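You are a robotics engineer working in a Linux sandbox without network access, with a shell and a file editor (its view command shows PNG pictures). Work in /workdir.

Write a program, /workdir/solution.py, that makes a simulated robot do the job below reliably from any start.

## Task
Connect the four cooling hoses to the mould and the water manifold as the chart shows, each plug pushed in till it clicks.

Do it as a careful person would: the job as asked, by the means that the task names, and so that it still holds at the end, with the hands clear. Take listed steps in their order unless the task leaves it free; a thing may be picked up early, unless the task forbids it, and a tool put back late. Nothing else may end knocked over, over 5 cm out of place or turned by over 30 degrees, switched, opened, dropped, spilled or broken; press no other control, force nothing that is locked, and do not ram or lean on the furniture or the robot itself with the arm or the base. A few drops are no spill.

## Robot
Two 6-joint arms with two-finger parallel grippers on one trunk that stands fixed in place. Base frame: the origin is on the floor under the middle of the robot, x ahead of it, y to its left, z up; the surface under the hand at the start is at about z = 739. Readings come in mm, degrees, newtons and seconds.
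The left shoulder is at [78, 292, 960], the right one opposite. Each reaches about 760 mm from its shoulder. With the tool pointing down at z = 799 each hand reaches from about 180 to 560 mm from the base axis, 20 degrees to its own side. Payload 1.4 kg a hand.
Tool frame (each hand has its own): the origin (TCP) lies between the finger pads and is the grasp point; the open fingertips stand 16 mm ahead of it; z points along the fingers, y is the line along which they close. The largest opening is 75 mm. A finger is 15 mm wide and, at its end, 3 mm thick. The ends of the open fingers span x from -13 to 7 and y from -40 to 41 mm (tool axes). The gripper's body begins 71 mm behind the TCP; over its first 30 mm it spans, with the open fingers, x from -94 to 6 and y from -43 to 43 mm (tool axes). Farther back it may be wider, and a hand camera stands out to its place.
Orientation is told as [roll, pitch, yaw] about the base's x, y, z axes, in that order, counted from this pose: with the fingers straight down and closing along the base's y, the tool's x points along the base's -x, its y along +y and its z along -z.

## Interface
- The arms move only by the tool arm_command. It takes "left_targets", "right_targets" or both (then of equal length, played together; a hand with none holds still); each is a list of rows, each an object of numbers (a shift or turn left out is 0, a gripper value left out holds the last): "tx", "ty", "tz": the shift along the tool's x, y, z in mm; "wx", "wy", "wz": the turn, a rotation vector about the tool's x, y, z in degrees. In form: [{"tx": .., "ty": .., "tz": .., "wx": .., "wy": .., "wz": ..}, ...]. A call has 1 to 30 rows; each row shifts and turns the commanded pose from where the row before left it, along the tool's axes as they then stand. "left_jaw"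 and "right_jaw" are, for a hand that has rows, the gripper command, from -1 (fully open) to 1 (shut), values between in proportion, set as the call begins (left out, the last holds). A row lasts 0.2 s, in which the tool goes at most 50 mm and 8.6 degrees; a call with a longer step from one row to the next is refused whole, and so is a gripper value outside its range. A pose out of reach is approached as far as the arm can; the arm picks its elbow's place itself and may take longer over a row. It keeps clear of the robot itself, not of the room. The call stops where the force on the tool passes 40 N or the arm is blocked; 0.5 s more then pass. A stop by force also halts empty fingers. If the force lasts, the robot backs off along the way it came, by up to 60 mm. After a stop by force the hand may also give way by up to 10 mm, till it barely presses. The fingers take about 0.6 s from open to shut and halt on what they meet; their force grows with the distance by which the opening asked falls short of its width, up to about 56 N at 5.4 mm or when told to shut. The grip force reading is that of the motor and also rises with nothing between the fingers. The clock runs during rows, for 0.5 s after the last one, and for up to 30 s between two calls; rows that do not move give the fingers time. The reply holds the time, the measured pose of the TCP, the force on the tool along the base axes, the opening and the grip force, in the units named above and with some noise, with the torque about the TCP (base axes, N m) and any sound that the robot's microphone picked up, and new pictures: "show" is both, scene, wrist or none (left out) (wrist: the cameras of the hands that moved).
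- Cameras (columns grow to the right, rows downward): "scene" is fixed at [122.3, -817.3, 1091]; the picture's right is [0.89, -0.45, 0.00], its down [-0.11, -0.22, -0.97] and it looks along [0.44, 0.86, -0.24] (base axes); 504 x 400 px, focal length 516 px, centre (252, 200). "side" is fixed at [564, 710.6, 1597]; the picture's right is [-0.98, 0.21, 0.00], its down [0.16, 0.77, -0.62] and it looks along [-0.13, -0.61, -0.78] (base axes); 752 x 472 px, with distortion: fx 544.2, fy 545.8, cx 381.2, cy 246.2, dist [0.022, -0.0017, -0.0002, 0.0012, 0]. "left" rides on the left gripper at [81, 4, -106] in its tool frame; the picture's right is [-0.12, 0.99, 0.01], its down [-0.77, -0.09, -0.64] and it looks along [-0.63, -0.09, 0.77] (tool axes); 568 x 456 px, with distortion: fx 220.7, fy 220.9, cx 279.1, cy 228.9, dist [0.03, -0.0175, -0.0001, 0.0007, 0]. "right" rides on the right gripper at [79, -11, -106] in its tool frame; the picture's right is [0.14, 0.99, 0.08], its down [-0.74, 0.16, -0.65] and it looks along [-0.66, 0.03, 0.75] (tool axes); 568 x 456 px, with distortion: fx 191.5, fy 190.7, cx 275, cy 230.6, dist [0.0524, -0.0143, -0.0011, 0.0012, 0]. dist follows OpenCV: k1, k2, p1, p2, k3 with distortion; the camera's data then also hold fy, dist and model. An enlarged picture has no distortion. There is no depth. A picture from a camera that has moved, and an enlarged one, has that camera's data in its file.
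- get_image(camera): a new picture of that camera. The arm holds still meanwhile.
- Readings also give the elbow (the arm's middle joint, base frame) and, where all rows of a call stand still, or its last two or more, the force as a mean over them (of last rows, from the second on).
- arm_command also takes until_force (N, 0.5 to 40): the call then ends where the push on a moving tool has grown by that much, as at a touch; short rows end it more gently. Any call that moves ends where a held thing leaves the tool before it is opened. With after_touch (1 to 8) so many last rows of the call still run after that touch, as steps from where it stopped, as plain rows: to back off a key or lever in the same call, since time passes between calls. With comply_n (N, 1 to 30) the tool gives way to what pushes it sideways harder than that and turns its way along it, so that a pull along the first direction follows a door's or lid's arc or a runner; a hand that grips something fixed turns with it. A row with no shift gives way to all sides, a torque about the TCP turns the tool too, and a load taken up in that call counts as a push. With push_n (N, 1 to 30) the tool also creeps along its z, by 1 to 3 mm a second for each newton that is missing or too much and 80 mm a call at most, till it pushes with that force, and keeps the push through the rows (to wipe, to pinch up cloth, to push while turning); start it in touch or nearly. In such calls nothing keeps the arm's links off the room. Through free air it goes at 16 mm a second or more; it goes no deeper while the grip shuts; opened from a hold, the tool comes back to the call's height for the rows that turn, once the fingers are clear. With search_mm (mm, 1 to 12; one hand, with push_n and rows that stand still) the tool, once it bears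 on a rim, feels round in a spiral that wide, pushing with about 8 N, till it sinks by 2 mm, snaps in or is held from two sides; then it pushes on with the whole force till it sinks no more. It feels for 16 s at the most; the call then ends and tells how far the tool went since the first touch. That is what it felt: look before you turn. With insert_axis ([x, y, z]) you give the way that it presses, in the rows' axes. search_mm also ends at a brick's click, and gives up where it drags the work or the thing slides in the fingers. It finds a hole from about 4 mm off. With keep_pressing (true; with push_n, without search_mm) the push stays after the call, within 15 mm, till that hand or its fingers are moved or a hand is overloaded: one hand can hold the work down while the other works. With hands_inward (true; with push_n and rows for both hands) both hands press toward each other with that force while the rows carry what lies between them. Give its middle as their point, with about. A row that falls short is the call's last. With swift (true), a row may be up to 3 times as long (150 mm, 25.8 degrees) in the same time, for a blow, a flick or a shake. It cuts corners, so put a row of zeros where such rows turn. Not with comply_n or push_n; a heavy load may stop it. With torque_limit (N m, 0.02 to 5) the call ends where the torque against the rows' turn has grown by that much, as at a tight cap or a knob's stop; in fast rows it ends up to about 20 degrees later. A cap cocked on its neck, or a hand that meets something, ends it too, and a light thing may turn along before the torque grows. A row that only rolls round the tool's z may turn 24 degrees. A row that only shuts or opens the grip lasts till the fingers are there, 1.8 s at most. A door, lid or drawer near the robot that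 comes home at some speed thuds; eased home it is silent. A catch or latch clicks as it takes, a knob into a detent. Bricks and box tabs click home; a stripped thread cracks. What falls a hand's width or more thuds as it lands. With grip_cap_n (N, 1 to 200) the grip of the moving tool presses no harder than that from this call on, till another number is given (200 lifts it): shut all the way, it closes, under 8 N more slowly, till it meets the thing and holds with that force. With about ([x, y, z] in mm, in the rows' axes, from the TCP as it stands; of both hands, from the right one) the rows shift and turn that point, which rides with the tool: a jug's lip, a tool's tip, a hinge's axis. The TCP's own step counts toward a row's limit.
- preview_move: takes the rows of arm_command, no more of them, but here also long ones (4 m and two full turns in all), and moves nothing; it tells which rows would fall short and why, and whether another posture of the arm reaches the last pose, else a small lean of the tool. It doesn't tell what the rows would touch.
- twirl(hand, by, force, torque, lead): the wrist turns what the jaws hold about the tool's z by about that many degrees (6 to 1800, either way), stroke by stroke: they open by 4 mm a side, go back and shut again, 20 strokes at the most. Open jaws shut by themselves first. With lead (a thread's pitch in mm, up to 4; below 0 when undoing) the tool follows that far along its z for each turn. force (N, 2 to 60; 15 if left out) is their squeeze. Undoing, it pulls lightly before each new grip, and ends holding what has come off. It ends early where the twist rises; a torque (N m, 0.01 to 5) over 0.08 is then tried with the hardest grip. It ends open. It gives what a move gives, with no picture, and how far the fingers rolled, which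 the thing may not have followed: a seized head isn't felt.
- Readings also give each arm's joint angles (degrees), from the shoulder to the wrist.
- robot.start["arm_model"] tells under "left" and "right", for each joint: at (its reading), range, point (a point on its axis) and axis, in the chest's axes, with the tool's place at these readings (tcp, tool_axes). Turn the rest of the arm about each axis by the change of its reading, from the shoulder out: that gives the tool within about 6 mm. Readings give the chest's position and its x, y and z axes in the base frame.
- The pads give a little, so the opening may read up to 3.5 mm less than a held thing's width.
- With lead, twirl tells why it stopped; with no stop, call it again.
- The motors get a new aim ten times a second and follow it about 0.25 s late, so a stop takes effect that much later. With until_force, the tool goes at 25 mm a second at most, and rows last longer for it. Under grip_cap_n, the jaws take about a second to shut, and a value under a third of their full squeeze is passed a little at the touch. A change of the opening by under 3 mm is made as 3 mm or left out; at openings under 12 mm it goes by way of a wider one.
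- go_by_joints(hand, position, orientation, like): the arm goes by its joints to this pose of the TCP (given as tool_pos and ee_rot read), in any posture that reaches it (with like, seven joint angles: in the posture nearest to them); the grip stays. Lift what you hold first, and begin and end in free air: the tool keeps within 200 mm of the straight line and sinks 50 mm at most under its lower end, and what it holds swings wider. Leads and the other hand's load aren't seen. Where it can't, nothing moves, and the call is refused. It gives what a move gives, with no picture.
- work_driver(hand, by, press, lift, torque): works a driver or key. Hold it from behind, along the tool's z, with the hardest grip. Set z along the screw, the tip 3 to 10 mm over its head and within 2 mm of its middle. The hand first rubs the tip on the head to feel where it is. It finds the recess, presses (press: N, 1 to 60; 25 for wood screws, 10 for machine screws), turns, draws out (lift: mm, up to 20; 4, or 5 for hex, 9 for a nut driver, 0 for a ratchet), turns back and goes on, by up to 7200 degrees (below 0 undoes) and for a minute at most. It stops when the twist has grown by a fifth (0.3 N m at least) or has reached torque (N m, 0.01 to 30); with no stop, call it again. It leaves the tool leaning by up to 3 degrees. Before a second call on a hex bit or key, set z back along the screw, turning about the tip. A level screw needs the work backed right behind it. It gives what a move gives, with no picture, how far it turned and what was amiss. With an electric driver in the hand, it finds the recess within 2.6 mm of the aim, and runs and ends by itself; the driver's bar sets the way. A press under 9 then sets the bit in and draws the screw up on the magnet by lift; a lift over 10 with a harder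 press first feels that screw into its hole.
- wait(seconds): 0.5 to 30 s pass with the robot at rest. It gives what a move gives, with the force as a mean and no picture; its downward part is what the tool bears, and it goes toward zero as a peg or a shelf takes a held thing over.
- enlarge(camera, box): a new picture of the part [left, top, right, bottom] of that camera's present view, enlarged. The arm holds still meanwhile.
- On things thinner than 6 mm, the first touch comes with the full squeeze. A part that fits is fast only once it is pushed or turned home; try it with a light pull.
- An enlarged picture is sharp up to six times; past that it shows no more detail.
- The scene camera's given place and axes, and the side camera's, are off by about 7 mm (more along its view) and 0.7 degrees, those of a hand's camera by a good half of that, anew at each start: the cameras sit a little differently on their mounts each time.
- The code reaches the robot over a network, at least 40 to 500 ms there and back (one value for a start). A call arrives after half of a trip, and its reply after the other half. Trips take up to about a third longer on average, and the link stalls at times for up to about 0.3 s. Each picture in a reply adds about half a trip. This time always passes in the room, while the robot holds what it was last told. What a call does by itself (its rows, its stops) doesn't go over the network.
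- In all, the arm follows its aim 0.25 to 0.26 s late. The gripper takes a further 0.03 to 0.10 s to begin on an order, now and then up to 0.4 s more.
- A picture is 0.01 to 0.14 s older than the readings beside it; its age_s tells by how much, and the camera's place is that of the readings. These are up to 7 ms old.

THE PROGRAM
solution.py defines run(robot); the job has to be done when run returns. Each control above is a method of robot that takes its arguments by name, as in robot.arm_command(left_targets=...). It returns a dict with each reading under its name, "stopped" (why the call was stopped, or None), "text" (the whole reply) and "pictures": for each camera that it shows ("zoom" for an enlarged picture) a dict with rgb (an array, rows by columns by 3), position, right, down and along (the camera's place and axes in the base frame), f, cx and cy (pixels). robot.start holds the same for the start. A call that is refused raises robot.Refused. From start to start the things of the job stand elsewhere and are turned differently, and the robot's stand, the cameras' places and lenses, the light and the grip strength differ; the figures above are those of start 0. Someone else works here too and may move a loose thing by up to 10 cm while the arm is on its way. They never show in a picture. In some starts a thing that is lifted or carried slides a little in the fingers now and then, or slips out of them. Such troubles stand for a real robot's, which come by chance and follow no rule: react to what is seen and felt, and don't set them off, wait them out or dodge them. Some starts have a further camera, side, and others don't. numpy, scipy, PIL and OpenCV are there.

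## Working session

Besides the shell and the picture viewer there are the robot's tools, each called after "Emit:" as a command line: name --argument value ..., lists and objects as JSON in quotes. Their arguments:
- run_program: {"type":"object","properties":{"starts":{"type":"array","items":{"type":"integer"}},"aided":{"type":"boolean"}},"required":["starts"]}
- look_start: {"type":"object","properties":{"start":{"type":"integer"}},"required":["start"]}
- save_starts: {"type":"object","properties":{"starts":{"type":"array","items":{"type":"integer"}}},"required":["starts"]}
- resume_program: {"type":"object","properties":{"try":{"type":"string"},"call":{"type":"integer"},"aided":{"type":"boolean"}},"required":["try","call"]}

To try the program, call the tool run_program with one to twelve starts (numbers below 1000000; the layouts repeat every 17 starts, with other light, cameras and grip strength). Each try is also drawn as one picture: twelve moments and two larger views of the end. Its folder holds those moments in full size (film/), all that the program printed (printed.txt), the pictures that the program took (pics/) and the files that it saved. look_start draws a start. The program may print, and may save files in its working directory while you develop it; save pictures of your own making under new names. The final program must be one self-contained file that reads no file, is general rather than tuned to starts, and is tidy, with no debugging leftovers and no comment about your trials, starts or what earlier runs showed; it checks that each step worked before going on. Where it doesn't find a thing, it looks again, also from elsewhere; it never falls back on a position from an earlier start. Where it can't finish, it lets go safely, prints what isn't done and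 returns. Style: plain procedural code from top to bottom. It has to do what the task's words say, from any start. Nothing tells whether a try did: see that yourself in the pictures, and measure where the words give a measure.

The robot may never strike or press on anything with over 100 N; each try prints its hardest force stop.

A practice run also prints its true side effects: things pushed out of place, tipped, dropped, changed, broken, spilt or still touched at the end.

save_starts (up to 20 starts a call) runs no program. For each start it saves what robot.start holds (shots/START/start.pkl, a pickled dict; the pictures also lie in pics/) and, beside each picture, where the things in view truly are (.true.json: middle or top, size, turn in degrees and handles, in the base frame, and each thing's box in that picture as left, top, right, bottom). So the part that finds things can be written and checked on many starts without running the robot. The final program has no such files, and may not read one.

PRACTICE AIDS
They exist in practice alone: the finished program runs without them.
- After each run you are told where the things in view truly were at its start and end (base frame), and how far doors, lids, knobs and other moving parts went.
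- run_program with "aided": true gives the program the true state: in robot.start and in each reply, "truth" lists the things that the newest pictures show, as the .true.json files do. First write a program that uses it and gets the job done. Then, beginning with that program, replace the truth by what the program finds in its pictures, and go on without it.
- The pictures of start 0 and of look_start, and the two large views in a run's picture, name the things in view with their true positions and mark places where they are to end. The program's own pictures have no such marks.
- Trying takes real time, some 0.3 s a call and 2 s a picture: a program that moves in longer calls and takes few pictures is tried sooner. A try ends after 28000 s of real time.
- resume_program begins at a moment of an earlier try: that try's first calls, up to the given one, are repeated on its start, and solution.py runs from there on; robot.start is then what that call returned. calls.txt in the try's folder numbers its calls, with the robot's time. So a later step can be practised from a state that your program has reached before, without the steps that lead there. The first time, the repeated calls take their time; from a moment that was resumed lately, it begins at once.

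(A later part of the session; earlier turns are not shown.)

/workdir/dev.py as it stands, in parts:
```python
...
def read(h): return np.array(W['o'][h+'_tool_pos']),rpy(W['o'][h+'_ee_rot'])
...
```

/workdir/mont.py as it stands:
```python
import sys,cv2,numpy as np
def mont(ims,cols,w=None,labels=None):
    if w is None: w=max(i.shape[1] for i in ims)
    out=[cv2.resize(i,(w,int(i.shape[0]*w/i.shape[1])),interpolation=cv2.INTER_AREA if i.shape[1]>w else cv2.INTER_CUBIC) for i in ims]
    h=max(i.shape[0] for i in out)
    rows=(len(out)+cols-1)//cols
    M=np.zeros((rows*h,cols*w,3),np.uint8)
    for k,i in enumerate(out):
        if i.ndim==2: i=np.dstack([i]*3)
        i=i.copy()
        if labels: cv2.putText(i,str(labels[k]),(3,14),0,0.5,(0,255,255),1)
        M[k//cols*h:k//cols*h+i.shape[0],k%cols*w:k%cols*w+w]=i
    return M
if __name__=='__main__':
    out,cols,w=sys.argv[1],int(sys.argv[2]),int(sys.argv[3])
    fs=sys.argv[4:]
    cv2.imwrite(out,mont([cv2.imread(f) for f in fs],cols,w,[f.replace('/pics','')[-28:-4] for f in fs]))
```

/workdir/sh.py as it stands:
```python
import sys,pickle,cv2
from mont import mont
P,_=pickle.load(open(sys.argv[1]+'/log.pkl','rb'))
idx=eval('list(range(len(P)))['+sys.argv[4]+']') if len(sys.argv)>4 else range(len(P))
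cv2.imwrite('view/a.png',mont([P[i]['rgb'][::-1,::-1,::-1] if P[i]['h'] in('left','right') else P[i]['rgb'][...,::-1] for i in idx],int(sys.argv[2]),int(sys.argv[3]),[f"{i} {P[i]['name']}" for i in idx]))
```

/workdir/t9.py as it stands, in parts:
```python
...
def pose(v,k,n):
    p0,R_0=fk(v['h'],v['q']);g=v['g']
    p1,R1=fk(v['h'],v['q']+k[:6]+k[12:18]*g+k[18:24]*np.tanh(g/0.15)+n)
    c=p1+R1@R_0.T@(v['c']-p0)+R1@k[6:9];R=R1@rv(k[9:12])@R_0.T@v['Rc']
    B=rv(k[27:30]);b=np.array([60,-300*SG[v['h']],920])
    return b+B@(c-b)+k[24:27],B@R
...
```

View /workdir/view/a.png

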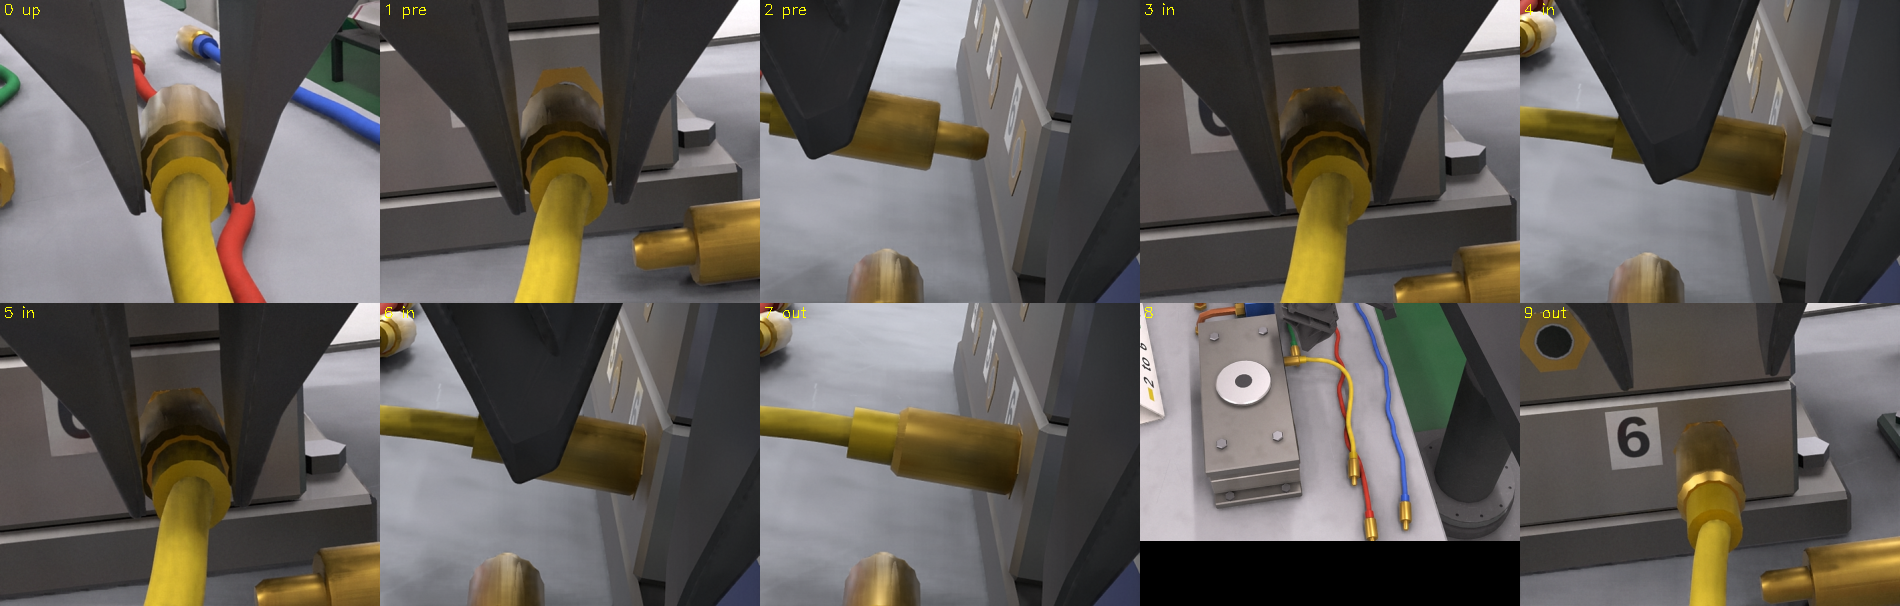

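```bash
cd /workdir; mkdir -p src old; mv t[1-8].py dev.py sh.py old/; cp old/t4.py .; cat > src/a_head.py <<'E'
"""Plug four cooling hoses into a mould and its manifold as the chart behind them shows.

Lengths are in mm, angles in degrees, forces in N.  A pose is (position, rotation matrix).
"bot" holds the robot and what is known of it, "rig" the mould and manifold.
"""
import itertools

import cv2
import numpy as np
from scipy import ndimage, sparse
from scipy.optimize import least_squares

HANDS = ("left", "right")
SIDE = {"left": 1, "right": -1}
UP = np.array([0.0, 0.0, 1.0])

# The arms: link lengths, joint ranges and how the joints give under torque.
SHOULDER = np.array([60.0, 300.0, 960.0])
UPPER_ARM, FOREARM, WRIST = 264.4, np.array([-59.9, 0.0, 245.1]), 74.3
TOOL = np.array([43.9, 0.0, 166.2])
JOINT_MIN = np.array([-145.0, -85.0, 22.0, -88.0, -88.0, -118.0])
JOINT_MAX = np.array([145.0, 115.0, 174.0, 88.0, 88.0, 118.0])
STIFFNESS = np.radians([80.0, 80.0, 80.0, 10.0, 10.0, 10.0])  # N m per degree
FLEX = np.array([0.045, 0.045, 0.04, 0.22, 0.22, 0.22])  # degrees per N m, unseen by the motors
PLAY = np.array([0.07, 0.07, 0.07, 0.17, 0.19, 0.17])  # degrees, unseen by the motors
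E
cat > src/b_kin.py <<'E'


# ---------------------------------------------------------------- geometry and kinematics

def unit(v):
    return v / np.linalg.norm(v, axis=-1, keepdims=True)


def turn(vector):
    """Rotation matrix of a rotation vector."""
    return cv2.Rodrigues(np.radians(np.array(vector, float)))[0]


def turn_vector(matrix):
    axis = (matrix - matrix.T)[[2, 0, 1], [1, 2, 0]] / 2
    sine = np.linalg.norm(axis)
    return axis * np.degrees(np.arctan2(sine, (np.trace(matrix) - 1) / 2)) / max(sine, 1e-12)


def heading(v):
    return np.degrees(np.arctan2(v[1], v[0]))


def attitude(yaw, lean, roll=0.0):
    """Tool axes with the fingers leaning from straight down toward yaw, rolled about that direction."""
    return turn([0, 0, yaw]) @ turn([roll, 0, 0]) @ turn([0, -lean, 0]) @ np.diag([-1.0, 1.0, -1.0])


def arm_chain(hand, q):
    """Points on the six joint axes followed by the TCP, the joint axes, and the tool's axes."""
    base = turn([0, 0, q[0]])
    upper, fore, wrist = (base @ turn([0, angle, 0]) for angle in np.cumsum(q[1:4]))
    tool = wrist @ turn([q[4], 0, 0]) @ turn([0, 0, q[5]])
    links = [SHOULDER * [1, SIDE[hand], 1], 20 * base[:, 0], UPPER_ARM * upper[:, 2], fore @ FOREARM,
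             WRIST * wrist[:, 2], np.zeros(3), tool @ TOOL]
    axes = [UP, base[:, 1], base[:, 1], base[:, 1], wrist[:, 0], tool[:, 2]]
    return np.cumsum(links, axis=0), np.array(axes), tool


def forward(hand, q):
    points, _, tool = arm_chain(hand, q)
    return points[-1], tool


def inverse(hand, position, tool):
    """Joint angles for a pose; out of reach the elbow comes out straight, which is outside its range."""
    wrist = position - tool @ TOOL - SHOULDER * [1, SIDE[hand], 1]
    local = turn([0, 0, -heading(wrist)]) @ tool
    pitch = np.arctan2(local[0, 2], local[2, 2]) % (2 * np.pi)
    out = np.hypot(*wrist[:2]) - 20 - WRIST * np.sin(pitch)
    up = wrist[2] - WRIST * np.cos(pitch)
    a, b = UPPER_ARM, np.linalg.norm(FOREARM)
    bend = np.arccos(np.clip((out ** 2 + up ** 2 - a ** 2 - b ** 2) / (2 * a * b), -1, 1))
    shoulder = np.arctan2(out, up) - np.arctan2(b * np.sin(bend), a + b * np.cos(bend))
    elbow = bend - np.arctan2(FOREARM[0], FOREARM[2])
    return np.degrees([np.radians(heading(wrist)), shoulder, elbow, pitch - shoulder - elbow,
                       -np.arcsin(local[1, 2]), np.arctan2(local[1, 0], local[1, 1])])


def joint_torques(hand, q, force, point):
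    points, axes, _ = arm_chain(hand, q)
    return np.sum(np.cross(point - points[:6], force) * axes, axis=1) / 1000


def sag(hand, q, load=0.0):
    """How far the links stand from the motors' readings under their own weight and a load's torques."""
    points, axes, tool = arm_chain(hand, q)
    middles = np.vstack([(points[1:4] + points[2:5]) / 2, points[5] + 70 * tool[:, 2]])
    carried = np.array([13.7, 9.8, 5.9, 8.8]) * (np.arange(6)[:, None] <= [1, 2, 3, 5])
    moment = (carried @ middles - carried.sum(axis=1)[:, None] * points[:6]) / 1000
    torque = moment[:, 0] * axes[:, 1] - moment[:, 1] * axes[:, 0] + load
    return FLEX * torque + PLAY * np.tanh(torque / 0.15)


def true_pose(hand, errors, q, load=0.0):
    """The tool's pose at motor readings q.  errors: joint zeros, arm shift, camera shift, camera turn."""
    position, tool = forward(hand, q + errors[:6] + sag(hand, q, load))
    return position + errors[6:9], tool


def joints_for(bot, hand, position, tool):
    """The motor readings at which the tool truly has this pose."""
    errors = bot["errors"][hand]
    q = inverse(hand, position - errors[6:9], tool)
    return q - errors[:6] - sag(hand, q)


def joint_room(q):
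    return min(np.min(q - JOINT_MIN), np.min(JOINT_MAX - q))


# ---------------------------------------------------------------- moving

def read_pose(reply, hand):
    roll, pitch, yaw = reply[hand + "_ee_rot"]
    tool = turn([0, 0, yaw]) @ turn([0, pitch, 0]) @ attitude(0, 0, roll)
    return np.array(reply[hand + "_tool_pos"], float), tool


def tool_pose(bot, hand, load=0.0):
    return true_pose(hand, bot["errors"][hand], inverse(hand, *read_pose(bot["reply"], hand)), load)


def row_between(start, end):
    step = np.r_[start[1].T @ (end[0] - start[0]), turn_vector(start[1].T @ end[1])]
    return dict(zip(("tx", "ty", "tz", "wx", "wy", "wz"), step.tolist()))


def poses_through(hand, start, waypoints):
    """Commanded poses through joint waypoints, close enough together for one row each."""
    poses, q = [start], inverse(hand, *start)
    for goal in waypoints:
        for count in itertools.count(1):
            part = poses[-1:] + [forward(hand, q + (goal - q) * (i + 1) / count) for i in range(count)]
            if all(np.linalg.norm(b[0] - a[0]) < 48 and np.linalg.norm(turn_vector(a[1].T @ b[1])) < 8.4
                   for a, b in zip(part, part[1:])):
                break
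        poses, q = poses + part[1:], goal
    return poses


def drive(bot, paths, opening=None, rest=0):
    """Play joint waypoints for one or both hands, then rest some rows.  False if the robot stopped short."""
    poses = {hand: poses_through(hand, bot["command"][hand], path) for hand, path in paths.items()}
    length = max(map(len, poses.values())) + rest
    for first in range(0, length - 1, 30):
        arguments = {}
        for hand, own in poses.items():
            part = (own + own[-1:] * length)[first:min(first + 31, length)]
            arguments[hand + "_targets"] = [row_between(a, b) for a, b in zip(part, part[1:])]
            if opening is not None:
                arguments[hand + "_jaw"] = float(1 - opening / 37.5)
            bot["command"][hand] = part[-1]
        bot["reply"] = bot["robot"].arm_command(**arguments)
        trace(bot, paths)  #D
        if bot["reply"]["stopped"]:
            for hand in paths:
                bot["command"][hand] = read_pose(bot["reply"], hand)
            return False
    return True


def path_through(bot, hand, goals, step=35.0):
    """Joint waypoints that take the TCP in straight lines through the goal poses."""
    q, path = inverse(hand, *bot["command"][hand]), []
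    for goal in goals:
        end = np.clip(joints_for(bot, hand, *goal), JOINT_MIN, JOINT_MAX)
        here, there = forward(hand, q)[0], forward(hand, end)[0]
        count = int(max(np.linalg.norm(there - here) / step, np.abs(end - q).max() / 6.5)) + 1
        for share in np.arange(1, count + 1) / count:
            blend = q + share * (end - q)
            straight = inverse(hand, here + share * (there - here), forward(hand, blend)[1])
            path.append(np.clip(straight, JOINT_MIN, JOINT_MAX))
        q = end
    return path


def move(bot, hand, goals, step=35.0, opening=None, rest=0):
    return drive(bot, {hand: path_through(bot, hand, goals, step)}, opening, rest)


def mirrored(hand, x, y, z, yaw, lean):
    return np.array([x, SIDE[hand] * y, z], float), attitude(SIDE[hand] * yaw, lean)


def move_both(bot, stance, opening=None, rest=0):
    """Take both hands to mirror images of one stance (x, y, z, yaw, lean) in free air."""
    return drive(bot, {hand: path_through(bot, hand, [mirrored(hand, *stance)]) for hand in HANDS}, opening, rest)


# ---------------------------------------------------------------- pictures

def picture_pose(picture):
    left, _, right = np.linalg.svd(np.array([picture["right"], picture["down"], picture["along"]]).T)
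    return np.array(picture["position"], float), left @ right


def wake(robot):
    """Gather what the robot tells of itself at the start."""
    bot = {"robot": robot, "reply": robot.start, "command": {}, "mount": {}, "errors": {}}
    for hand in HANDS:
        position, tool = bot["command"][hand] = read_pose(robot.start, hand)
        eye, axes = picture_pose(robot.start["pictures"][hand])
        bot["mount"][hand] = tool.T @ (eye - position), tool.T @ axes
        bot["errors"][hand] = np.zeros(15)
    return bot


def camera_pose(mount, errors, position, tool):
    return position + tool @ (mount[0] + errors[9:12]), tool @ turn(errors[12:15]) @ mount[1]


def place_view(bot, view):
    """Give a view the true poses of its tool and camera, as far as the arm's errors are known."""
    hand = view["hand"]
    view["tool"] = true_pose(hand, bot["errors"][hand], view["q"])
    view["eye"], view["axes"] = camera_pose(bot["mount"][hand], bot["errors"][hand], *view["tool"])
    return view


def look(bot, hand, window):
    """An undistorted picture by a hand's camera; window is (left, top, right, bottom) in focal lengths."""
    lens = bot["robot"].start["pictures"][hand]
    height, width = lens["rgb"].shape[:2]
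    box = np.array(window) * lens["f"] + [lens["cx"], lens["cy"]] * 2
    box = np.clip(box, [0, 0, 40, 40], [width - 40, height - 40, width, height])
    picture = bot["robot"].enlarge(camera=hand, box=[int(edge) for edge in box])["pictures"]["zoom"]
    eye, axes = picture_pose(picture)
    tool = axes @ bot["mount"][hand][1].T
    view = {"hand": hand, "rgb": np.asarray(picture["rgb"], np.uint8), "f": picture["f"],
            "centre": np.array([picture["cx"], picture["cy"]]) - 0.5,
            "q": inverse(hand, eye - tool @ bot["mount"][hand][0], tool)}
    keep(bot, view)  #D
    return place_view(bot, view)


def look_at(bot, hand, points, margin=0.0):
    """A picture enlarged to the given points and a margin around them."""
    eye, axes = camera_pose(bot["mount"][hand], bot["errors"][hand], *tool_pose(bot, hand))
    local = (np.atleast_2d(points) - eye) @ axes
    depth = np.maximum(local[:, 2:], 20)
    return look(bot, hand, np.r_[((local[:, :2] - margin) / depth).min(axis=0),
                                 ((local[:, :2] + margin) / depth).max(axis=0)])


def project(view, points):
    local = (points - view["eye"]) @ view["axes"]
    return local[..., :2] / np.maximum(local[..., 2:], 1) * view["f"] + view["centre"]


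def bearings(view, pixels):
    """Unit rays through pixels, in the camera's own axes."""
    flat = (np.reshape(pixels, (-1, 2)) - view["centre"]) / view["f"]
    return unit(np.c_[flat, np.ones(len(flat))])


def sample(image, pixels):
    """Values of an image at a two-dimensional array of pixels; zero outside it."""
    return cv2.remap(image, pixels.astype(np.float32), None, cv2.INTER_LINEAR)
E
cat > devtail.py <<'E'


import pickle as _pk, time as _tm, traceback as _tb
np.set_printoptions(precision=1, suppress=True, linewidth=220)
_D = {"views": [], "trace": [], "f": None, "t0": _tm.time(), "truth": None, "notes": {}}
def dbg(*a):
    print(*[round(float(x), 2) if isinstance(x, (float, np.floating)) else x for x in a], file=_D["f"], flush=True)
def note(k, v): _D["notes"][k] = v
def trace(bot, paths):
    o = bot["reply"]
    extra = [l for l in o["text"].split("\n") if not l.startswith(("left_", "right_", "chest", "time_s", "left joints", "right joints", "stops so"))]
    _D["trace"].append(({h: bot["command"][h] for h in paths}, {k: v for k, v in o.items() if k not in ("pictures", "truth")}))
    if extra: dbg("   !! t", o["time_s"], "call", _D["calls"], extra)
def keep(bot, view):
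    view["n"] = len(_D["views"]); view["truth"] = _D["truth"]; view["t"] = bot["reply"]["time_s"]; view["call"] = _D["calls"]
    _D["views"].append(view)
class _Spy:
    def __init__(s, r): s.r = r; s.start = r.start; s.Refused = r.Refused; _D["calls"] = 0
    def __getattr__(s, n):
        def f(**k):
            _D["calls"] += 1
            o = getattr(s.r, n)(**k); _D["truth"] = o.get("truth")
            return o
        return f
_run = run
def run(robot):
    _D["f"] = open("log.txt", "w")
    try: _run(_Spy(robot))
    except Exception:
        dbg(_tb.format_exc()); print("CRASH")
    finally:
        dbg("real time", _tm.time() - _D["t0"], "cpu", _tm.process_time(), "calls", _D["calls"])
        _pk.dump({"views": _D["views"], "trace": _D["trace"], "start": robot.start, "notes": _D["notes"]}, open("log.pkl", "wb"))
E
cat > build.py <<'E'
import glob,sys
src=''.join(open(f).read() for f in sorted(glob.glob('/workdir/src/*.py')))
open('/workdir/sol.py','w').write(src+open('/workdir/devtail.py').read())
if 'final' in sys.argv: open('/workdir/solution.py','w').write(''.join(l for l in src.splitlines(True) if not l.rstrip().endswith('#D')))
elif 'lib' not in sys.argv: open('/workdir/solution.py','w').write(open('/workdir/sol.py').read())
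E
cat > src/z_run.py <<'E'


STANCES = [(400, 250, 1000, -20, 25), (330, 330, 900, -80, 30), (400, 420, 900, -45, 30), (300, 400, 880, -10, 35),
           (380, 300, 900, 45, 30), (380, 200, 900, 85, 30), (400, 130, 900, 15, 38), (300, 130, 870, -30, 25),
           (290, 250, 850, 0, 38), (360, 110, 930, 0, 20)]
def run(robot):
    bot = wake(robot)
    for st in STANCES:
        move_both(bot, st, 0, 2)
        for h in HANDS:
            look(bot, h, (-1.2, -0.96, 1.2, 0.96)); look(bot, h, (-0.7, -0.7, 0.7, 0.4))
    move_both(bot, (320, 200, 1000, 0, 0), 0, 2)
    for h in HANDS:
        for ys in ((-100, 350), (230, 680)):
            look_at(bot, h, np.array([[x, SIDE[h] * y, 745] for x in (220, 620) for y in ys]))
    move_both(bot, (360, 450, 900, 60, 10), 0, 2)
    for h in HANDS:
        p, R = tool_pose(bot, h)
        look_at(bot, h, p + R @ [6, 0, 14], 25)
    move_both(bot, (380, 160, 1080, -5, 65), 0, 2)
    for h in HANDS:
        look(bot, h, (-1.2, -0.96, 1.2, 0.96))
        look_at(bot, h, np.array([[780, -150 + y, z] for y in (-330, 330) for z in (800, 1000)]))
    move_both(bot, (300, 400, 1000, 0, 10), 0, 0)
E
python3 build.py; python3 - <<'E'
from sol import *
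for st in STANCES+[(320, 200, 1000, 0, 0),(360, 450, 900, 60, 10),(380, 160, 1080, -5, 65),(300, 400, 1000, 0, 10)]:
    q=inverse('left',*mirrored('left',*st));print(st,q,joint_room(q),abs(forward('left',q)[1]-mirrored('left',*st)[1]).max()<1e-9)
E
```

```text
(400, 250, 1000, -20, 25) [-7.2  2.4 98.4 54.7  5.4 11.6] 33.31569110368583 True
(330, 330, 900, -80, 30) [ 15.8   4.1 119.   60.3  29.8  96.7] 21.26156334890507 True
(400, 420, 900, -45, 30) [ 26.2  15.2 106.1  48.2  28.3  68.6] 39.82801938162659 True
(300, 400, 880, -10, 35) [ 31.3 -15.4 144.4  23.2  22.2  35.7] 29.552938325801165 True
(380, 300, 900, 45, 30) [ -6.3   1.8 122.5  35.9 -23.  -47.2] 51.549365183104086 True
(380, 200, 900, 85, 30) [ -24.6   21.9   97.2   71.9  -28.1 -112.4] 5.6154085346958595 True
(400, 130, 900, 15, 38) [-34.3   9.9 116.2  26.9 -27.8 -42.5] 57.76642658335375 True
(300, 130, 870, -30, 25) [-35.9  -2.3 133.8  23.6  -2.5  -5.4] 40.1685993255079 True
(290, 250, 850, 0, 38) [-17.1 -24.3 160.    7.6 -10.4 -13.6] 14.039012018823428 True
(360, 110, 930, 0, 20) [-33.7  11.5 103.   48.7 -11.  -32.1] 39.26397905929718 True
(320, 200, 1000, 0, 0) [-18.2  10.6  88.5  80.9  -0.  -18.2] 7.055157343972596 True
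(360, 450, 900, 60, 10) [ 27.9  16.2 103.4  51.9  -5.3 -31.7] 36.118873441163295 True
(380, 160, 1080, -5, 65) [-34.3 -24.3 122.5  19.9 -26.3 -13.3] 51.468068842771956 True
(300, 400, 1000, 0, 10) [ 21.5  -2.2 101.3  71.6   3.6  21.2] 16.41184128619946 True
```

```bash
cd /workdir && ls -la . src runs && cat build.py devtail.py && cat src/a_head.py
```

```text
.:
total 104
drwxr-xr-x 10 agent agent  4096 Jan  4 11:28 .
drwxr-xr-x 22 root  root   4096 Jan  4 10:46 ..
drwxr-xr-x  2 agent agent  4096 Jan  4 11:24 __pycache__
-rw-r--r--  1 agent agent   403 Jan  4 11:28 build.py
-rw-r--r--  1 agent agent  1619 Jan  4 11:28 devtail.py
-rw-r--r--  1 agent agent  2741 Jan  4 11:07 lib.py
-rw-r--r--  1 agent agent   358 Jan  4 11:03 m2.py
-rw-r--r--  1 agent agent   818 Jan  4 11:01 mont.py
drwxr-xr-x  2 agent agent  4096 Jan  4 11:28 old
drwxr-xr-x  2 agent agent  4096 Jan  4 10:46 pics
-rw-r--r--  1 agent agent   959 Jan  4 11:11 plot.py
drwxr-xr-x 10 agent agent  4096 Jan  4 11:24 runs
drwxr-xr-x 22 agent agent  4096 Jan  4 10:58 shots
-rw-r--r--  1 agent agent 14107 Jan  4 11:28 sol.py
-rw-r--r--  1 agent agent 14107 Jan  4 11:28 solution.py
drwxr-xr-x  2 agent agent  4096 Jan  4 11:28 src
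drwxr-xr-x  3 agent agent  4096 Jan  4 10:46 start0
-rw-r--r--  1 agent agent  2318 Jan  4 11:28 t4.py
-rw-r--r--  1 agent agent  2457 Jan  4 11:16 t9.py
drwxr-xr-x  2 agent agent  4096 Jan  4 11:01 view

runs:
total 40
drwxr-xr-x 10 agent agent 4096 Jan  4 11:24 .
drwxr-xr-x 10 agent agent 4096 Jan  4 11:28 ..
drwxr-xr-x  4 agent agent 4096 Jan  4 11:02 002_start0
drwxr-xr-x  4 agent agent 4096 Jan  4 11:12 003_start0
drwxr-xr-x  4 agent agent 4096 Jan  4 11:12 003_start13
drwxr-xr-x  4 agent agent 4096 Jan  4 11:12 003_start7
drwxr-xr-x  4 agent agent 4096 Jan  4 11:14 004_start0
drwxr-xr-x  4 agent agent 4096 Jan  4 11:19 005_start0
drwxr-xr-x  4 agent agent 4096 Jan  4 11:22 006_start0
drwxr-xr-x  4 agent agent 4096 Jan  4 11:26 007_start0

src:
total 28
drwxr-xr-x  2 agent agent  4096 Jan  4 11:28 .
drwxr-xr-x 10 agent agent  4096 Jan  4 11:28 ..
-rw-r--r--  1 agent agent  1094 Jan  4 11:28 a_head.py
-rw-r--r--  1 agent agent 10272 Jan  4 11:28 b_kin.py
-rw-r--r--  1 agent agent  1122 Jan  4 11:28 z_run.py
import glob,sys
src=''.join(open(f).read() for f in sorted(glob.glob('/workdir/src/*.py')))
open('/workdir/sol.py','w').write(src+open('/workdir/devtail.py').read())
if 'final' in sys.argv: open('/workdir/solution.py','w').write(''.join(l for l in src.splitlines(True) if not l.rstrip().endswith('#D')))
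elif 'lib' not in sys.argv: open('/workdir/solution.py','w').write(open('/workdir/sol.py').read())


import pickle as _pk, time as _tm, traceback as _tb
np.set_printoptions(precision=1, suppress=True, linewidth=220)
_D = {"views": [], "trace": [], "f": None, "t0": _tm.time(), "truth": None, "notes": {}}
def dbg(*a):
    print(*[round(float(x), 2) if isinstance(x, (float, np.floating)) else x for x in a], file=_D["f"], flush=True)
def note(k, v): _D["notes"][k] = v
def trace(bot, paths):
    o = bot["reply"]
    extra = [l for l in o["text"].split("\n") if not l.startswith(("left_", "right_", "chest", "time_s", "left joints", "right joints", "stops so"))]
    _D["trace"].append(({h: bot["command"][h] for h in paths}, {k: v for k, v in o.items() if k not in ("pictures", "truth")}))
    if extra: dbg("   !! t", o["time_s"], "call", _D["calls"], extra)
def keep(bot, view):
    view["n"] = len(_D["views"]); view["truth"] = _D["truth"]; view["t"] = bot["reply"]["time_s"]; view["call"] = _D["calls"]
    _D["views"].append(view)
class _Spy:
    def __init__(s, r): s.r = r; s.start = r.start; s.Refused = r.Refused; _D["calls"] = 0
    def __getattr__(s, n):
        def f(**k):
            _D["calls"] += 1
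            o = getattr(s.r, n)(**k); _D["truth"] = o.get("truth")
            return o
        return f
_run = run
def run(robot):
    _D["f"] = open("log.txt", "w")
    try: _run(_Spy(robot))
    except Exception:
        dbg(_tb.format_exc()); print("CRASH")
    finally:
        dbg("real time", _tm.time() - _D["t0"], "cpu", _tm.process_time(), "calls", _D["calls"])
        _pk.dump({"views": _D["views"], "trace": _D["trace"], "start": robot.start, "notes": _D["notes"]}, open("log.pkl", "wb"))
"""Plug four cooling hoses into a mould and its manifold as the chart behind them shows.

Lengths are in mm, angles in degrees, forces in N.  A pose is (position, rotation matrix).
"bot" holds the robot and what is known of it, "rig" the mould and manifold.
"""
import itertools

import cv2
import numpy as np
from scipy import ndimage, sparse
from scipy.optimize import least_squares

HANDS = ("left", "right")
SIDE = {"left": 1, "right": -1}
UP = np.array([0.0, 0.0, 1.0])

# The arms: link lengths, joint ranges and how the joints give under torque.
SHOULDER = np.array([60.0, 300.0, 960.0])
UPPER_ARM, FOREARM, WRIST = 264.4, np.array([-59.9, 0.0, 245.1]), 74.3
TOOL = np.array([43.9, 0.0, 166.2])
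JOINT_MIN = np.array([-145.0, -85.0, 22.0, -88.0, -88.0, -118.0])
JOINT_MAX = np.array([145.0, 115.0, 174.0, 88.0, 88.0, 118.0])
STIFFNESS = np.radians([80.0, 80.0, 80.0, 10.0, 10.0, 10.0])  # N m per degree
FLEX = np.array([0.045, 0.045, 0.04, 0.22, 0.22, 0.22])  # degrees per N m, unseen by the motors
PLAY = np.array([0.07, 0.07, 0.07, 0.17, 0.19, 0.17])  # degrees, unseen by the motors
```

```bash
cd /workdir && cat src/b_kin.py src/z_run.py
```

```text
# ---------------------------------------------------------------- geometry and kinematics

def unit(v):
    return v / np.linalg.norm(v, axis=-1, keepdims=True)


def turn(vector):
    """Rotation matrix of a rotation vector."""
    return cv2.Rodrigues(np.radians(np.array(vector, float)))[0]


def turn_vector(matrix):
    axis = (matrix - matrix.T)[[2, 0, 1], [1, 2, 0]] / 2
    sine = np.linalg.norm(axis)
    return axis * np.degrees(np.arctan2(sine, (np.trace(matrix) - 1) / 2)) / max(sine, 1e-12)


def heading(v):
    return np.degrees(np.arctan2(v[1], v[0]))


def attitude(yaw, lean, roll=0.0):
    """Tool axes with the fingers leaning from straight down toward yaw, rolled about that direction."""
    return turn([0, 0, yaw]) @ turn([roll, 0, 0]) @ turn([0, -lean, 0]) @ np.diag([-1.0, 1.0, -1.0])


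def arm_chain(hand, q):
    """Points on the six joint axes followed by the TCP, the joint axes, and the tool's axes."""
    base = turn([0, 0, q[0]])
    upper, fore, wrist = (base @ turn([0, angle, 0]) for angle in np.cumsum(q[1:4]))
    tool = wrist @ turn([q[4], 0, 0]) @ turn([0, 0, q[5]])
    links = [SHOULDER * [1, SIDE[hand], 1], 20 * base[:, 0], UPPER_ARM * upper[:, 2], fore @ FOREARM,
             WRIST * wrist[:, 2], np.zeros(3), tool @ TOOL]
    axes = [UP, base[:, 1], base[:, 1], base[:, 1], wrist[:, 0], tool[:, 2]]
    return np.cumsum(links, axis=0), np.array(axes), tool


def forward(hand, q):
    points, _, tool = arm_chain(hand, q)
    return points[-1], tool


def inverse(hand, position, tool):
    """Joint angles for a pose; out of reach the elbow comes out straight, which is outside its range."""
    wrist = position - tool @ TOOL - SHOULDER * [1, SIDE[hand], 1]
    local = turn([0, 0, -heading(wrist)]) @ tool
    pitch = np.arctan2(local[0, 2], local[2, 2]) % (2 * np.pi)
    out = np.hypot(*wrist[:2]) - 20 - WRIST * np.sin(pitch)
    up = wrist[2] - WRIST * np.cos(pitch)
    a, b = UPPER_ARM, np.linalg.norm(FOREARM)
    bend = np.arccos(np.clip((out ** 2 + up ** 2 - a ** 2 - b ** 2) / (2 * a * b), -1, 1))
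    shoulder = np.arctan2(out, up) - np.arctan2(b * np.sin(bend), a + b * np.cos(bend))
    elbow = bend - np.arctan2(FOREARM[0], FOREARM[2])
    return np.degrees([np.radians(heading(wrist)), shoulder, elbow, pitch - shoulder - elbow,
                       -np.arcsin(local[1, 2]), np.arctan2(local[1, 0], local[1, 1])])


def joint_torques(hand, q, force, point):
    points, axes, _ = arm_chain(hand, q)
    return np.sum(np.cross(point - points[:6], force) * axes, axis=1) / 1000


def sag(hand, q, load=0.0):
    """How far the links stand from the motors' readings under their own weight and a load's torques."""
    points, axes, tool = arm_chain(hand, q)
    middles = np.vstack([(points[1:4] + points[2:5]) / 2, points[5] + 70 * tool[:, 2]])
    carried = np.array([13.7, 9.8, 5.9, 8.8]) * (np.arange(6)[:, None] <= [1, 2, 3, 5])
    moment = (carried @ middles - carried.sum(axis=1)[:, None] * points[:6]) / 1000
    torque = moment[:, 0] * axes[:, 1] - moment[:, 1] * axes[:, 0] + load
    return FLEX * torque + PLAY * np.tanh(torque / 0.15)


def true_pose(hand, errors, q, load=0.0):
    """The tool's pose at motor readings q.  errors: joint zeros, arm shift, camera shift, camera turn."""
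    position, tool = forward(hand, q + errors[:6] + sag(hand, q, load))
    return position + errors[6:9], tool


def joints_for(bot, hand, position, tool):
    """The motor readings at which the tool truly has this pose."""
    errors = bot["errors"][hand]
    q = inverse(hand, position - errors[6:9], tool)
    return q - errors[:6] - sag(hand, q)


def joint_room(q):
    return min(np.min(q - JOINT_MIN), np.min(JOINT_MAX - q))


# ---------------------------------------------------------------- moving

def read_pose(reply, hand):
    roll, pitch, yaw = reply[hand + "_ee_rot"]
    tool = turn([0, 0, yaw]) @ turn([0, pitch, 0]) @ attitude(0, 0, roll)
    return np.array(reply[hand + "_tool_pos"], float), tool


def tool_pose(bot, hand, load=0.0):
    return true_pose(hand, bot["errors"][hand], inverse(hand, *read_pose(bot["reply"], hand)), load)


def row_between(start, end):
    step = np.r_[start[1].T @ (end[0] - start[0]), turn_vector(start[1].T @ end[1])]
    return dict(zip(("tx", "ty", "tz", "wx", "wy", "wz"), step.tolist()))


def poses_through(hand, start, waypoints):
    """Commanded poses through joint waypoints, close enough together for one row each."""
    poses, q = [start], inverse(hand, *start)
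    for goal in waypoints:
        for count in itertools.count(1):
            part = poses[-1:] + [forward(hand, q + (goal - q) * (i + 1) / count) for i in range(count)]
            if all(np.linalg.norm(b[0] - a[0]) < 48 and np.linalg.norm(turn_vector(a[1].T @ b[1])) < 8.4
                   for a, b in zip(part, part[1:])):
                break
        poses, q = poses + part[1:], goal
    return poses


def drive(bot, paths, opening=None, rest=0):
    """Play joint waypoints for one or both hands, then rest some rows.  False if the robot stopped short."""
    poses = {hand: poses_through(hand, bot["command"][hand], path) for hand, path in paths.items()}
    length = max(map(len, poses.values())) + rest
    for first in range(0, length - 1, 30):
        arguments = {}
        for hand, own in poses.items():
            part = (own + own[-1:] * length)[first:min(first + 31, length)]
            arguments[hand + "_targets"] = [row_between(a, b) for a, b in zip(part, part[1:])]
            if opening is not None:
                arguments[hand + "_jaw"] = float(1 - opening / 37.5)
            bot["command"][hand] = part[-1]
        bot["reply"] = bot["robot"].arm_command(**arguments)
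        trace(bot, paths)  #D
        if bot["reply"]["stopped"]:
            for hand in paths:
                bot["command"][hand] = read_pose(bot["reply"], hand)
            return False
    return True


def path_through(bot, hand, goals, step=35.0):
    """Joint waypoints that take the TCP in straight lines through the goal poses."""
    q, path = inverse(hand, *bot["command"][hand]), []
    for goal in goals:
        end = np.clip(joints_for(bot, hand, *goal), JOINT_MIN, JOINT_MAX)
        here, there = forward(hand, q)[0], forward(hand, end)[0]
        count = int(max(np.linalg.norm(there - here) / step, np.abs(end - q).max() / 6.5)) + 1
        for share in np.arange(1, count + 1) / count:
            blend = q + share * (end - q)
            straight = inverse(hand, here + share * (there - here), forward(hand, blend)[1])
            path.append(np.clip(straight, JOINT_MIN, JOINT_MAX))
        q = end
    return path


def move(bot, hand, goals, step=35.0, opening=None, rest=0):
    return drive(bot, {hand: path_through(bot, hand, goals, step)}, opening, rest)


def mirrored(hand, x, y, z, yaw, lean):
    return np.array([x, SIDE[hand] * y, z], float), attitude(SIDE[hand] * yaw, lean)


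def move_both(bot, stance, opening=None, rest=0):
    """Take both hands to mirror images of one stance (x, y, z, yaw, lean) in free air."""
    return drive(bot, {hand: path_through(bot, hand, [mirrored(hand, *stance)]) for hand in HANDS}, opening, rest)


# ---------------------------------------------------------------- pictures

def picture_pose(picture):
    left, _, right = np.linalg.svd(np.array([picture["right"], picture["down"], picture["along"]]).T)
    return np.array(picture["position"], float), left @ right


def wake(robot):
    """Gather what the robot tells of itself at the start."""
    bot = {"robot": robot, "reply": robot.start, "command": {}, "mount": {}, "errors": {}}
    for hand in HANDS:
        position, tool = bot["command"][hand] = read_pose(robot.start, hand)
        eye, axes = picture_pose(robot.start["pictures"][hand])
        bot["mount"][hand] = tool.T @ (eye - position), tool.T @ axes
        bot["errors"][hand] = np.zeros(15)
    return bot


def camera_pose(mount, errors, position, tool):
    return position + tool @ (mount[0] + errors[9:12]), tool @ turn(errors[12:15]) @ mount[1]


def place_view(bot, view):
    """Give a view the true poses of its tool and camera, as far as the arm's errors are known."""
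    hand = view["hand"]
    view["tool"] = true_pose(hand, bot["errors"][hand], view["q"])
    view["eye"], view["axes"] = camera_pose(bot["mount"][hand], bot["errors"][hand], *view["tool"])
    return view


def look(bot, hand, window):
    """An undistorted picture by a hand's camera; window is (left, top, right, bottom) in focal lengths."""
    lens = bot["robot"].start["pictures"][hand]
    height, width = lens["rgb"].shape[:2]
    box = np.array(window) * lens["f"] + [lens["cx"], lens["cy"]] * 2
    box = np.clip(box, [0, 0, 40, 40], [width - 40, height - 40, width, height])
    picture = bot["robot"].enlarge(camera=hand, box=[int(edge) for edge in box])["pictures"]["zoom"]
    eye, axes = picture_pose(picture)
    tool = axes @ bot["mount"][hand][1].T
    view = {"hand": hand, "rgb": np.asarray(picture["rgb"], np.uint8), "f": picture["f"],
            "centre": np.array([picture["cx"], picture["cy"]]) - 0.5,
            "q": inverse(hand, eye - tool @ bot["mount"][hand][0], tool)}
    keep(bot, view)  #D
    return place_view(bot, view)


def look_at(bot, hand, points, margin=0.0):
    """A picture enlarged to the given points and a margin around them."""
    eye, axes = camera_pose(bot["mount"][hand], bot["errors"][hand], *tool_pose(bot, hand))
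    local = (np.atleast_2d(points) - eye) @ axes
    depth = np.maximum(local[:, 2:], 20)
    return look(bot, hand, np.r_[((local[:, :2] - margin) / depth).min(axis=0),
                                 ((local[:, :2] + margin) / depth).max(axis=0)])


def project(view, points):
    local = (points - view["eye"]) @ view["axes"]
    return local[..., :2] / np.maximum(local[..., 2:], 1) * view["f"] + view["centre"]


def bearings(view, pixels):
    """Unit rays through pixels, in the camera's own axes."""
    flat = (np.reshape(pixels, (-1, 2)) - view["centre"]) / view["f"]
    return unit(np.c_[flat, np.ones(len(flat))])


def sample(image, pixels):
    """Values of an image at a two-dimensional array of pixels; zero outside it."""
    return cv2.remap(image, pixels.astype(np.float32), None, cv2.INTER_LINEAR)


STANCES = [(400, 250, 1000, -20, 25), (330, 330, 900, -80, 30), (400, 420, 900, -45, 30), (300, 400, 880, -10, 35),
           (380, 300, 900, 45, 30), (380, 200, 900, 85, 30), (400, 130, 900, 15, 38), (300, 130, 870, -30, 25),
           (290, 250, 850, 0, 38), (360, 110, 930, 0, 20)]
def run(robot):
    bot = wake(robot)
    for st in STANCES:
        move_both(bot, st, 0, 2)
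        for h in HANDS:
            look(bot, h, (-1.2, -0.96, 1.2, 0.96)); look(bot, h, (-0.7, -0.7, 0.7, 0.4))
    move_both(bot, (320, 200, 1000, 0, 0), 0, 2)
    for h in HANDS:
        for ys in ((-100, 350), (230, 680)):
            look_at(bot, h, np.array([[x, SIDE[h] * y, 745] for x in (220, 620) for y in ys]))
    move_both(bot, (360, 450, 900, 60, 10), 0, 2)
    for h in HANDS:
        p, R = tool_pose(bot, h)
        look_at(bot, h, p + R @ [6, 0, 14], 25)
    move_both(bot, (380, 160, 1080, -5, 65), 0, 2)
    for h in HANDS:
        look(bot, h, (-1.2, -0.96, 1.2, 0.96))
        look_at(bot, h, np.array([[780, -150 + y, z] for y in (-330, 330) for z in (800, 1000)]))
    move_both(bot, (300, 400, 1000, 0, 10), 0, 0)
```

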